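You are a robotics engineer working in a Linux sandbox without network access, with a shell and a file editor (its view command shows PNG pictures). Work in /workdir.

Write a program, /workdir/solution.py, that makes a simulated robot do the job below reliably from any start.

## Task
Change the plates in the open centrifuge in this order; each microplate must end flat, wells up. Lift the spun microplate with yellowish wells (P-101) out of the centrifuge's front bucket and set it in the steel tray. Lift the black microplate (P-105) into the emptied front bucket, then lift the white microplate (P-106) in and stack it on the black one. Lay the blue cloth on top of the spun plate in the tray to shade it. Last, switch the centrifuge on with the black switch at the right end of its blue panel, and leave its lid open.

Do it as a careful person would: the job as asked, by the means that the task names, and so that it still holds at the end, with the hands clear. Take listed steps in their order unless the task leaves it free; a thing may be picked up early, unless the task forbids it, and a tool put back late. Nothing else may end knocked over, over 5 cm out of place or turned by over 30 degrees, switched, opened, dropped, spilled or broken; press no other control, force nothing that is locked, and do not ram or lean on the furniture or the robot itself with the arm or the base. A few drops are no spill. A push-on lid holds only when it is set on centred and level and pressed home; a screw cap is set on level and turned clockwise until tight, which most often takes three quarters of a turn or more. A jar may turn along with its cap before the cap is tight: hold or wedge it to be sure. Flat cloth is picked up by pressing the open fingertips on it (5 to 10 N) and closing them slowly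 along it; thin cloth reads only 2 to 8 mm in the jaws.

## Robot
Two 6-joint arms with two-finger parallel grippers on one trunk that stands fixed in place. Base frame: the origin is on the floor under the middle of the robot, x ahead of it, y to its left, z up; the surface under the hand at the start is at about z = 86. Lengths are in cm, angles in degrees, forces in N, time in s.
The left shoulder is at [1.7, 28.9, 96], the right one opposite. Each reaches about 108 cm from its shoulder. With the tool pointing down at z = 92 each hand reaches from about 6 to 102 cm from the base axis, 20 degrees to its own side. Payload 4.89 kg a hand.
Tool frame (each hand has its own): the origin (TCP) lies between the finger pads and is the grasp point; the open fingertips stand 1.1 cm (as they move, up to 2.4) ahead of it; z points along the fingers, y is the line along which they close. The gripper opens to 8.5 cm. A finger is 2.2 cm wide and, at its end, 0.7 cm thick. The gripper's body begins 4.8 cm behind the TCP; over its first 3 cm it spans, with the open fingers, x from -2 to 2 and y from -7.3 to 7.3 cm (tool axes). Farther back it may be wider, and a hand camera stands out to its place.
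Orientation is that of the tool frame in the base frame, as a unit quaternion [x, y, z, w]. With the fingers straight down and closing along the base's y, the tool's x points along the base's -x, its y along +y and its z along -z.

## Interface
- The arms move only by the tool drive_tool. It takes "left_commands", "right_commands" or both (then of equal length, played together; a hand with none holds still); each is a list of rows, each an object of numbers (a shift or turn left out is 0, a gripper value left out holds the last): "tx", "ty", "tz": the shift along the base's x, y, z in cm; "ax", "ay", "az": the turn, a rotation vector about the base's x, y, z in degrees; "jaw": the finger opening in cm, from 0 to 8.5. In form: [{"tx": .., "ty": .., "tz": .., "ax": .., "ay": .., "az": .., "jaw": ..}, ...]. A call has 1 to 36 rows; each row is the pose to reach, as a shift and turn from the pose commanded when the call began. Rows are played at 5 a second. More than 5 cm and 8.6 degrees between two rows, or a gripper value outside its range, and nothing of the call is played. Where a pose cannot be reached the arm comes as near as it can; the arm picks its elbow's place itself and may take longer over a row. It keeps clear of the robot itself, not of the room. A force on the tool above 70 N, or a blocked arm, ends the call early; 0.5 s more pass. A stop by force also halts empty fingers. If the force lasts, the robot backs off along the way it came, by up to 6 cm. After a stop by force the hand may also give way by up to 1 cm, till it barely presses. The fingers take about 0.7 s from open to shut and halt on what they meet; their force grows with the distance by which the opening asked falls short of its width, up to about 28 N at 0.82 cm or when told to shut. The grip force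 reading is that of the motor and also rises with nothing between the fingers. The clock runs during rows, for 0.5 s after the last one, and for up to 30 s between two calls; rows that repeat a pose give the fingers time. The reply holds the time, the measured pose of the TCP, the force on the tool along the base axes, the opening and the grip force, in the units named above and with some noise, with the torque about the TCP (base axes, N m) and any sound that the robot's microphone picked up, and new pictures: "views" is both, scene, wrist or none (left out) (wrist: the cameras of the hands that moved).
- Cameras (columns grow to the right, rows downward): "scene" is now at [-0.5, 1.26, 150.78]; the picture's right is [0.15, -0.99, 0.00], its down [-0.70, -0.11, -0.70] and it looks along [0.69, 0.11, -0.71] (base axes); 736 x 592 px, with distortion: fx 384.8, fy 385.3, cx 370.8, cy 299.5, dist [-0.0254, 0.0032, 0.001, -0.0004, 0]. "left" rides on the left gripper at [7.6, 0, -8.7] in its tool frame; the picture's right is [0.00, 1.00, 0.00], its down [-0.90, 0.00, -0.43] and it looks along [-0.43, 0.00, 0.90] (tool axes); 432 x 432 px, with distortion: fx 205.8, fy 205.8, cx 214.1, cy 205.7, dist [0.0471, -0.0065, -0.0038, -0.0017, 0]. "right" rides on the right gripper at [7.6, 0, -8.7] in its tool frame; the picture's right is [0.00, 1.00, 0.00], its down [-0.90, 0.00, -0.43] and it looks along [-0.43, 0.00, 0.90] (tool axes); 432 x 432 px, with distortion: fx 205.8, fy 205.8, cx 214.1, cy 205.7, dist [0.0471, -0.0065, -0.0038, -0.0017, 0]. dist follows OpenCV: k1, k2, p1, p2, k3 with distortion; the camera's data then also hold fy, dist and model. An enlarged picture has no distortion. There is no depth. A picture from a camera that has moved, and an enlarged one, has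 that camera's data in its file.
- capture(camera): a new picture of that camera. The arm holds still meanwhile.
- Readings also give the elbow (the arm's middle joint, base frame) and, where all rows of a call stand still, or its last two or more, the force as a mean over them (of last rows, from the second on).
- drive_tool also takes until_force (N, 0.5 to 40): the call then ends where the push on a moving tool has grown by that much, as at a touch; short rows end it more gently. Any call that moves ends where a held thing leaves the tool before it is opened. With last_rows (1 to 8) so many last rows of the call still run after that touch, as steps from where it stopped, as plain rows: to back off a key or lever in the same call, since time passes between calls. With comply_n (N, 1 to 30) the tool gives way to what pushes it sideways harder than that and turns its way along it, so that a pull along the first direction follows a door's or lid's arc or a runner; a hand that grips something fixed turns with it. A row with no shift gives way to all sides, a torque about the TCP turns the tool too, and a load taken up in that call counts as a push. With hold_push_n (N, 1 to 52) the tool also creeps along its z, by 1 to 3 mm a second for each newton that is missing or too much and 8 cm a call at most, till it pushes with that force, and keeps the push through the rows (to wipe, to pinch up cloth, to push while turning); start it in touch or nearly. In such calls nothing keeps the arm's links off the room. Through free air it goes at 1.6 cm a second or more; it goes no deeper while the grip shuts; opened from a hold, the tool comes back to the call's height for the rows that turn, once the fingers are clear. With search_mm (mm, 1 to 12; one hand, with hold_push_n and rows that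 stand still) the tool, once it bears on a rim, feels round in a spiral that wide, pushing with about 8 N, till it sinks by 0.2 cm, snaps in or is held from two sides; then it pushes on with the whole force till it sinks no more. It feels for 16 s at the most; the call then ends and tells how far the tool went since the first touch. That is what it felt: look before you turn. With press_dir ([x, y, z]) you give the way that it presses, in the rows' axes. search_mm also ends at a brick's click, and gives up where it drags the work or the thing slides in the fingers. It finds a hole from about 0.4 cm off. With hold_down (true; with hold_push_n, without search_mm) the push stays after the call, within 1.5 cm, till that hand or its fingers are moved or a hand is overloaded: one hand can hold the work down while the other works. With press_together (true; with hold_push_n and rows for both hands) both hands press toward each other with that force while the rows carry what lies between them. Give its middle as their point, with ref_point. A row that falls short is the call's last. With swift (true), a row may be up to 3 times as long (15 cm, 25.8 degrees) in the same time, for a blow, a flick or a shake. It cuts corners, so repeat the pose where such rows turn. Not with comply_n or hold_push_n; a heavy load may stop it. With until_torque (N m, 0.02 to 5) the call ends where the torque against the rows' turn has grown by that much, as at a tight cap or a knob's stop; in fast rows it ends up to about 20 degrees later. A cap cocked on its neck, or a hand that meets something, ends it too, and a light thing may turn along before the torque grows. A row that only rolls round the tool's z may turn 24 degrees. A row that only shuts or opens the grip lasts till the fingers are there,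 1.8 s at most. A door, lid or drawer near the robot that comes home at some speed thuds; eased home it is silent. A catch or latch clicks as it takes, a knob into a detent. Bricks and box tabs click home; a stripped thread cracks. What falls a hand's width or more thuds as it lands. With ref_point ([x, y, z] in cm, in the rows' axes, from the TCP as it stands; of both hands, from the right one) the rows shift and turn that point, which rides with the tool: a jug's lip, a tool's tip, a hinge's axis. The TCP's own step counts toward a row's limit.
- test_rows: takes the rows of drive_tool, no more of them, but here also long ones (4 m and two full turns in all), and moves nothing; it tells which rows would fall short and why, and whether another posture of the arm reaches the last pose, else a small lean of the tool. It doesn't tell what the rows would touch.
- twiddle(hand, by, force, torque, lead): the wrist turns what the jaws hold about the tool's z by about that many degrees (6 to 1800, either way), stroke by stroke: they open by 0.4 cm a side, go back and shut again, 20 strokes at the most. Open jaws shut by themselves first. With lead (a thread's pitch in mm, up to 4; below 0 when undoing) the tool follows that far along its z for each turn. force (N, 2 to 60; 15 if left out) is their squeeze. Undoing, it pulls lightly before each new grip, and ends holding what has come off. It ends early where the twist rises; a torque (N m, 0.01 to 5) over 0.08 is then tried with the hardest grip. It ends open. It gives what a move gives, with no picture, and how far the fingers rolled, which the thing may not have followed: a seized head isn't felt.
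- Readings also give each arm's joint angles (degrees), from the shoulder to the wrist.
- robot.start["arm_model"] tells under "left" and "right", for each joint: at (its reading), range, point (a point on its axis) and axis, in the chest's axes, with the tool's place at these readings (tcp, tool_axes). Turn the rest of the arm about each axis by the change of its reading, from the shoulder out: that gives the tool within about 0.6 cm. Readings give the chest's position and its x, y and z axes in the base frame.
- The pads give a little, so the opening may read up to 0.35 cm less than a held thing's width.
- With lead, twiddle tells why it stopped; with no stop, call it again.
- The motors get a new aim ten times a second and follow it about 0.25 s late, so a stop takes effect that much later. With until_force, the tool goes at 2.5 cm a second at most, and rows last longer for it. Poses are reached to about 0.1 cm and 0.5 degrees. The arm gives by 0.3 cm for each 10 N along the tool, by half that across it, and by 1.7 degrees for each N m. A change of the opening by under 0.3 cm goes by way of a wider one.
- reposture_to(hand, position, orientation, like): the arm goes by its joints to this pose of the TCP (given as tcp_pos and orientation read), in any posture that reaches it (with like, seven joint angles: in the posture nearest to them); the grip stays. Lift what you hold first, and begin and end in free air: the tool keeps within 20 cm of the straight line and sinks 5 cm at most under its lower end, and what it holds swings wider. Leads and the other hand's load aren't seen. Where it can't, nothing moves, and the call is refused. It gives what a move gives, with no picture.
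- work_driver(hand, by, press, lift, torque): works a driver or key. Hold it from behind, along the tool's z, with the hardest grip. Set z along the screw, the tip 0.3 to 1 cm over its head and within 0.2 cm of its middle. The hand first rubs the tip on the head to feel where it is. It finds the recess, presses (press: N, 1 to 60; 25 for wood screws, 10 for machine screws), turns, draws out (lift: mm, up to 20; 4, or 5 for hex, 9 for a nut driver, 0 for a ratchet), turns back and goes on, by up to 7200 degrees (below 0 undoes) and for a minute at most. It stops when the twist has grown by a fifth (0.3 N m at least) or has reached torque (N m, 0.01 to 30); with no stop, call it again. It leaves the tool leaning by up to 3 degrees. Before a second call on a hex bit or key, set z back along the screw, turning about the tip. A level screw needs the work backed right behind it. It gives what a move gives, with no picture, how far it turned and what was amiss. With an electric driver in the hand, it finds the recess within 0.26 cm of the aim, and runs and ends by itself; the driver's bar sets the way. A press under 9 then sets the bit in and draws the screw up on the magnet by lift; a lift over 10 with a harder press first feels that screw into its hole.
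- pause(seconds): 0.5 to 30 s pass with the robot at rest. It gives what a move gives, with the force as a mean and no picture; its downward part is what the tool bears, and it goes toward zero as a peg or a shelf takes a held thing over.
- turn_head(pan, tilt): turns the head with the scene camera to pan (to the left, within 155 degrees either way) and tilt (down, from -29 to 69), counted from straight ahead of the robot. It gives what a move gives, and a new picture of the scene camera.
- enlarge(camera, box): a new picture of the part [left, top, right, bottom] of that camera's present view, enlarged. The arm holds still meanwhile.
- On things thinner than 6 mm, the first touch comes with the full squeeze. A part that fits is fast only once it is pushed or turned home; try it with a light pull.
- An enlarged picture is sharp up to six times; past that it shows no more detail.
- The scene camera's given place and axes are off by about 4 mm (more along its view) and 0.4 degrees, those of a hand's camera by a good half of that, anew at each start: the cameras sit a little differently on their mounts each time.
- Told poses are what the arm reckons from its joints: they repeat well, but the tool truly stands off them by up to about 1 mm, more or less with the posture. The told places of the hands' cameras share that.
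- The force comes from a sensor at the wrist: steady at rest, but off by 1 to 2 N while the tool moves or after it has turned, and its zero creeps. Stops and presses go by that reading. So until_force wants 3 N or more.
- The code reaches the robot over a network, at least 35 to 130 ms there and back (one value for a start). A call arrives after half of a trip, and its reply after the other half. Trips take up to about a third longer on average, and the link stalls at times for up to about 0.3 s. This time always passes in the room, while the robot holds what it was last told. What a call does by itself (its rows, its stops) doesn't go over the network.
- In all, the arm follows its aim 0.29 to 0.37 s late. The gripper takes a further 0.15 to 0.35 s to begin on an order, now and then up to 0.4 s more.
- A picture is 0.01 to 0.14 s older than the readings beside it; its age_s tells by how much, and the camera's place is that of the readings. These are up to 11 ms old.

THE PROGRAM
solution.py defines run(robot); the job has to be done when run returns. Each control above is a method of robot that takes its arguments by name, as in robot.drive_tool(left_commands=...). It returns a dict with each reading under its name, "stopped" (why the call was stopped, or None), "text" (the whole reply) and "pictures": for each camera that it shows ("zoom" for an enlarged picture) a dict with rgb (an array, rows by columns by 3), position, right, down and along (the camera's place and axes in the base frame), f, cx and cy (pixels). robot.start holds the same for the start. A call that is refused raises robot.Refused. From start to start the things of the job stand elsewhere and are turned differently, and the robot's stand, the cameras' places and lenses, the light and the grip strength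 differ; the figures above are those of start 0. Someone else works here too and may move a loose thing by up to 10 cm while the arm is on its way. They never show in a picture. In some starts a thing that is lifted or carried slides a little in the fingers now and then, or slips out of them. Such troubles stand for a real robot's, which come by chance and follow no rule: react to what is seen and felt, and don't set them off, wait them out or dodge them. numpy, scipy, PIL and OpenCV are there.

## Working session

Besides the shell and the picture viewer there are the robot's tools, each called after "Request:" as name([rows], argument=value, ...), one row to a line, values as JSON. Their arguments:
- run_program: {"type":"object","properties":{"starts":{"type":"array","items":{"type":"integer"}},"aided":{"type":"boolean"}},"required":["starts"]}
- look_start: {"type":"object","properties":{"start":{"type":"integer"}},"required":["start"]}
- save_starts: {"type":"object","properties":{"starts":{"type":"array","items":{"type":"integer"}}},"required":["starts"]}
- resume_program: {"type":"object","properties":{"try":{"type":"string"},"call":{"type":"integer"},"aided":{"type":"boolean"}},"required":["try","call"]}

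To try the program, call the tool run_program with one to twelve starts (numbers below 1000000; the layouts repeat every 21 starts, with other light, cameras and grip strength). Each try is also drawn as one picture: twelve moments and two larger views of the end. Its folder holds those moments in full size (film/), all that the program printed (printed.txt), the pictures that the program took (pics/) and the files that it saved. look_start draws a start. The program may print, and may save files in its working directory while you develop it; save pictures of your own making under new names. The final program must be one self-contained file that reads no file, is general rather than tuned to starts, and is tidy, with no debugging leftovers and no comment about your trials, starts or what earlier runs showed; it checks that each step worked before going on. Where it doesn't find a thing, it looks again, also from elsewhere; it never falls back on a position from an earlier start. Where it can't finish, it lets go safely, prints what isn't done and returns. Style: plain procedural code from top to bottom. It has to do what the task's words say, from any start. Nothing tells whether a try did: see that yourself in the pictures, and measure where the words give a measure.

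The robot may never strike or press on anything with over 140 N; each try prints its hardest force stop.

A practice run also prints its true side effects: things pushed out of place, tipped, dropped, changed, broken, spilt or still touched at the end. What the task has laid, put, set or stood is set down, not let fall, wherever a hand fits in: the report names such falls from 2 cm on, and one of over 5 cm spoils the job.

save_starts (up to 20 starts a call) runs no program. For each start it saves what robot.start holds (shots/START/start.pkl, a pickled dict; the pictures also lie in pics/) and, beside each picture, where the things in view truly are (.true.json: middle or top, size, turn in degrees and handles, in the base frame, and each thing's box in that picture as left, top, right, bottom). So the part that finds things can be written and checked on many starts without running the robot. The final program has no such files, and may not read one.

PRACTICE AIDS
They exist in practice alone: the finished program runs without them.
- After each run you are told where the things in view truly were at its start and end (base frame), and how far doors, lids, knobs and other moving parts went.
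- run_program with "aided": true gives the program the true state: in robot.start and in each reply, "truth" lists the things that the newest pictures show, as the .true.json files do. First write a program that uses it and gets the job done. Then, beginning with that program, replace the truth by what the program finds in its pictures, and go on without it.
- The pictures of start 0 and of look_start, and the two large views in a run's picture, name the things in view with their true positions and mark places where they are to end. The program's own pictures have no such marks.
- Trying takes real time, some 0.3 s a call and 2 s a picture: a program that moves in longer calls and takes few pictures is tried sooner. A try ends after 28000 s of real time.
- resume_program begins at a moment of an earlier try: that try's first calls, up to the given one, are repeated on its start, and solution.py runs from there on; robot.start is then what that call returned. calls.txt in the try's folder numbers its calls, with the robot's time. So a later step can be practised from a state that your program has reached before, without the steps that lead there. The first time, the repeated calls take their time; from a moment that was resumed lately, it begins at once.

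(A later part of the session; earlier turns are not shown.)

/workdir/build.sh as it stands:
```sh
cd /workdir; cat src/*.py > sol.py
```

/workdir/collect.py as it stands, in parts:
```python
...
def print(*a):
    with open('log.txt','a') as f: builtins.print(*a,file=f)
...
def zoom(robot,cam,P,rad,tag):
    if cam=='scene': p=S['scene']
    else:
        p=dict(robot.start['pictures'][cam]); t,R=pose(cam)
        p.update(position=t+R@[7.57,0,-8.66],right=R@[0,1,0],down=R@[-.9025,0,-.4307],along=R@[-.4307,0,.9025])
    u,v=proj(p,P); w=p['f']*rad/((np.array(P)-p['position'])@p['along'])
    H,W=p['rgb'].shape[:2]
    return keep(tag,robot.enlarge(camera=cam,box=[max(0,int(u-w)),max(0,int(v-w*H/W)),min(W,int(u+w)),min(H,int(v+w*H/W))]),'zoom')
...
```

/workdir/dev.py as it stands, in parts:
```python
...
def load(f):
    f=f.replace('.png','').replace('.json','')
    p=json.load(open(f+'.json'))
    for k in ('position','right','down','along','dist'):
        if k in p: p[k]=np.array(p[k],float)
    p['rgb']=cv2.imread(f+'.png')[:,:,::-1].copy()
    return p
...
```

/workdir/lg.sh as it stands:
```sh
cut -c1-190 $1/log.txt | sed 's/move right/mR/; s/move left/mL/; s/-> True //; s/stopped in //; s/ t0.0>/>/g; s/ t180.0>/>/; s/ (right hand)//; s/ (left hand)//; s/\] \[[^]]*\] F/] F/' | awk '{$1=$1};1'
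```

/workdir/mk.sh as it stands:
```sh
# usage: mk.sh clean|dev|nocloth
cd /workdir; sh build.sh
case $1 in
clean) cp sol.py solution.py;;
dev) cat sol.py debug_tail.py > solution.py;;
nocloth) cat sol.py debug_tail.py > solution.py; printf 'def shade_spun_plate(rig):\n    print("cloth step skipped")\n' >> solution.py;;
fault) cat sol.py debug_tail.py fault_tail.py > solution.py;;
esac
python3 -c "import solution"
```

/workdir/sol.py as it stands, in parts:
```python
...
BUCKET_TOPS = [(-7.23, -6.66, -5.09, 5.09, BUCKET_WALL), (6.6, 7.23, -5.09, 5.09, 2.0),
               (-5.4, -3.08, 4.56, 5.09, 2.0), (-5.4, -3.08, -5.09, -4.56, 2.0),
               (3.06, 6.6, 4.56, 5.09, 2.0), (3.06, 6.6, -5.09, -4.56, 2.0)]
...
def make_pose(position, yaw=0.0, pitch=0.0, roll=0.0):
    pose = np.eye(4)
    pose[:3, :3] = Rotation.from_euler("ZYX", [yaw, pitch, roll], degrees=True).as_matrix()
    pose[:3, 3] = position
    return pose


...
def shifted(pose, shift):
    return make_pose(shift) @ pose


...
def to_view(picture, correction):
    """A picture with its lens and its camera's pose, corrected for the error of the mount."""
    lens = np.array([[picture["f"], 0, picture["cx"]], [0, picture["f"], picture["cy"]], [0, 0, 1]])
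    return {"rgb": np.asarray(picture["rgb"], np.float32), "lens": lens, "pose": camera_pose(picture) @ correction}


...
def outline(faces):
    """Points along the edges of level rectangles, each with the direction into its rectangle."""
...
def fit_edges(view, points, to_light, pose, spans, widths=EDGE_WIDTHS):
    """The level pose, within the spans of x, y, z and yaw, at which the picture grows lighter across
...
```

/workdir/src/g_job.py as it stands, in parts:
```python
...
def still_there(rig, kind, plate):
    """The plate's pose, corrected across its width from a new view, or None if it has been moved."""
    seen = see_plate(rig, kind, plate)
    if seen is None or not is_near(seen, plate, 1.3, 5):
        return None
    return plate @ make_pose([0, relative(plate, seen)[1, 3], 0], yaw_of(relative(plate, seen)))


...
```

View /workdir/v/m.png

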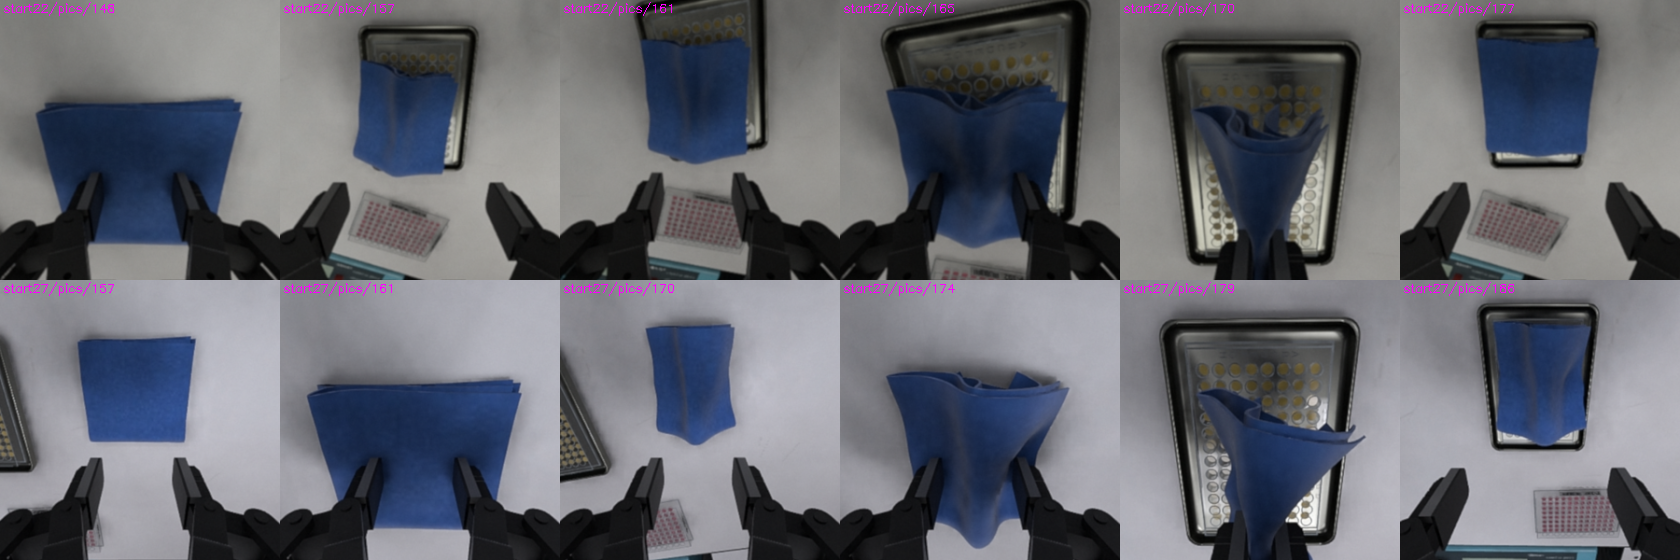

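```bash
cd /workdir && for s in 27 28; do echo == $s; sh lg.sh runs/013_start$s | grep -B13 -A5 -m1 "< pick_plate -> False" | cut -c1-160; done
```

```text
== 27
mR <41.10 -2.17 91.37 y-179.9 t160.0> t=50.8 err=[ 0.01 -0.02 -0.01] F=[0.1, -0.1, -1.5] jaw=8.01
INJECTED DROP ('spun', -99)
mR <41.10 -2.17 91.37 y-179.9 t160.0> t=52.7 err=[ 0.01 -0.02 -0.01] F=[-0.2, 0.1, -0.6] jaw=8.51
mR <41.10 -2.17 91.37 y-179.9 t160.0> t=55.2 err=[ 0.01 -0.02 -0.01] F=[-0.5, -0.3, -0.3] jaw=0.0
< deliver_to_tray -> False
> locate_plate spun <42.37 -2.14 86.44 y-0.1>
mR <41.10 -2.17 92.04 y-179.9 t160.0> t=56.1 err=[-0. -0.06 0.01] F=[0.1, -0.3, -0.6] jaw=0.0
mR <38.67 -2.13 99.36 y179.9 t160.0> t=57.6 err=[-0.01 0. -0.03] F=[-0.6, -0.1, -0.6] jaw=8.51
find_plate spun <42.37 -2.14 86.44 y-0.1> -> <41.89 -2.16 87.26 y-0.2>
< locate_plate -> <41.89 -2.16 87.26 y-0.2>
> pick_plate spun <41.89 -2.16 87.26 y-0.2>
mR <40.69 -2.15 91.39 y179.8 t160.0> t=59.6 err=[ 0. 0.01 -0.05] F=[0.0, 0.1, 0.2] jaw=8.51
find_plate spun <41.89 -2.16 87.26 y-0.2> -> <42.04 -2.17 87.06 y-0.0 t5.1>
< pick_plate -> False
> locate_plate spun <41.89 -2.16 87.26 y-0.2>
mR <40.69 -2.15 92.04 y179.8 t160.0> t=60.6 err=[-0.02 0.02 0. ] F=[-0.4, 0.0, -0.3] jaw=8.51
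mR <38.19 -2.14 100.19 y179.8 t160.0> t=62.3 err=[ 0.02 -0.01 -0.01] F=[-1.0, -0.1, -0.3] jaw=8.51
find_plate spun <41.89 -2.16 87.26 y-0.2> -> <41.84 -2.16 87.30 y-0.2>
< locate_plate -> <41.84 -2.16 87.30 y-0.2>
== 28
mR <98.85 -20.06 95.92 y180.0 t160.0> t=33.6 err=[ 0.01 -0.01 -0.02] F=[-1.0, -0.6, 0.2] jaw=8.51
find_plate spun <102.55 -20.06 81.08 y-0.0> -> <102.67 -20.07 80.64 y-0.0>
< locate_plate -> <102.38 -20.07 81.08 y-0.0>
> pick_plate spun <102.38 -20.07 81.08 y-0.0>
mR <101.18 -20.07 88.01 y180.0 t160.0> t=35.8 err=[-0.01 0.05 -0.02] F=[-0.9, -0.3, 0.3] jaw=8.51
find_plate spun <102.38 -20.07 81.08 y-0.0> -> <102.39 -20.01 81.09 y-0.1>
mR <101.18 -20.01 85.01 y179.9 t160.0> t=37.5 err=[-0.03 -0.03 -0.03] F=[-0.8, -0.8, 0.6] jaw=8.51
mR <101.18 -20.01 83.01 y179.9 t160.0> t=39.5 err=[-0.03 0. 0. ] F=[-0.3, 0.0, 0.2] jaw=8.51
mR <101.18 -20.01 83.01 y179.9 t160.0> t=42.0 err=[-0.05 0. 0.03] F=[0.0, -0.1, 0.0] jaw=8.01
mR <101.18 -20.01 89.61 y179.9 t160.0> t=44.2 err=[ 0. -0.01 -0.01] F=[0.1, 0.2, -1.0] jaw=8.01
INJECTED DROP ('spun', 30)
mR <101.18 -20.01 89.61 y179.9 t160.0> t=46.2 err=[ 0. -0.01 -0.01] F=[0.1, -0.1, -0.4] jaw=8.51
mR <101.18 -20.01 89.61 y179.9 t160.0> t=48.8 err=[ 0. -0.01 -0.01] F=[0.2, -0.1, -0.5] jaw=0.0
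< pick_plate -> False
> locate_plate spun <102.38 -20.07 81.08 y-0.0>
mR <101.18 -20.01 91.92 y179.9 t160.0> t=50.0 err=[ 0.02 0.01 -0.05] F=[-0.2, -0.2, -0.6] jaw=0.0
mR <98.68 -20.07 95.92 y180.0 t160.0> t=51.6 err=[ 0.01 0.08 -0. ] F=[0.0, 0.1, -0.1] jaw=8.51
find_plate spun <102.38 -20.07 81.08 y-0.0> -> <102.79 -20.03 80.68 y0.8>
< locate_plate -> <102.52 -20.02 81.08 y0.8>
```

```bash
cd /workdir && cat > t8.py <<'E'
from dev import load, np, glob
from sol import *
for d in ('012_start65','012_start55','013_start28','012_start63'):
    for f in sorted(glob.glob(f'runs/{d}/pics/*zoom.png')):
        p=load(f)
        if p['position'][0]>85: break
    v=to_view(p,np.eye(4)); g=make_pose([107.7 if '63' in d else 102.7,round(p['position'][1]/5)*5,81.2])
    print(d,[round(fit_edges(v,*outline(BUCKET_TOPS),shifted(g,s),(2,2,.8,4))[1],2) for s in ((0,0,0),(3.5,0,0),(-3.5,0,0),(0,3.5,0),(3,-3.5,0),(0,0,2.5))])
E
python3 t8.py
```

```text
012_start65 [np.float32(0.54), np.float32(0.31), np.float32(0.03), np.float32(0.01), np.float32(0.0), np.float32(0.36)]
012_start55 [np.float32(0.63), np.float32(0.01), np.float32(0.34), np.float32(-0.01), np.float32(0.0), np.float32(0.36)]
013_start28 [np.float32(0.62), np.float32(0.02), np.float32(0.34), np.float32(0.01), np.float32(0.02), np.float32(0.29)]
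012_start63 [np.float32(0.74), np.float32(-0.0), np.float32(0.09), np.float32(-0.0), np.float32(0.05), np.float32(-0.01)]
```

```bash
cd /workdir && sed -i 's/is_near(seen, plate, 1.3, 5)/is_near(seen, plate, 1.3, 8)/' src/g_job.py && sh mk.sh dev && grep -c "1.3, 8" solution.py
```

```text
1
```

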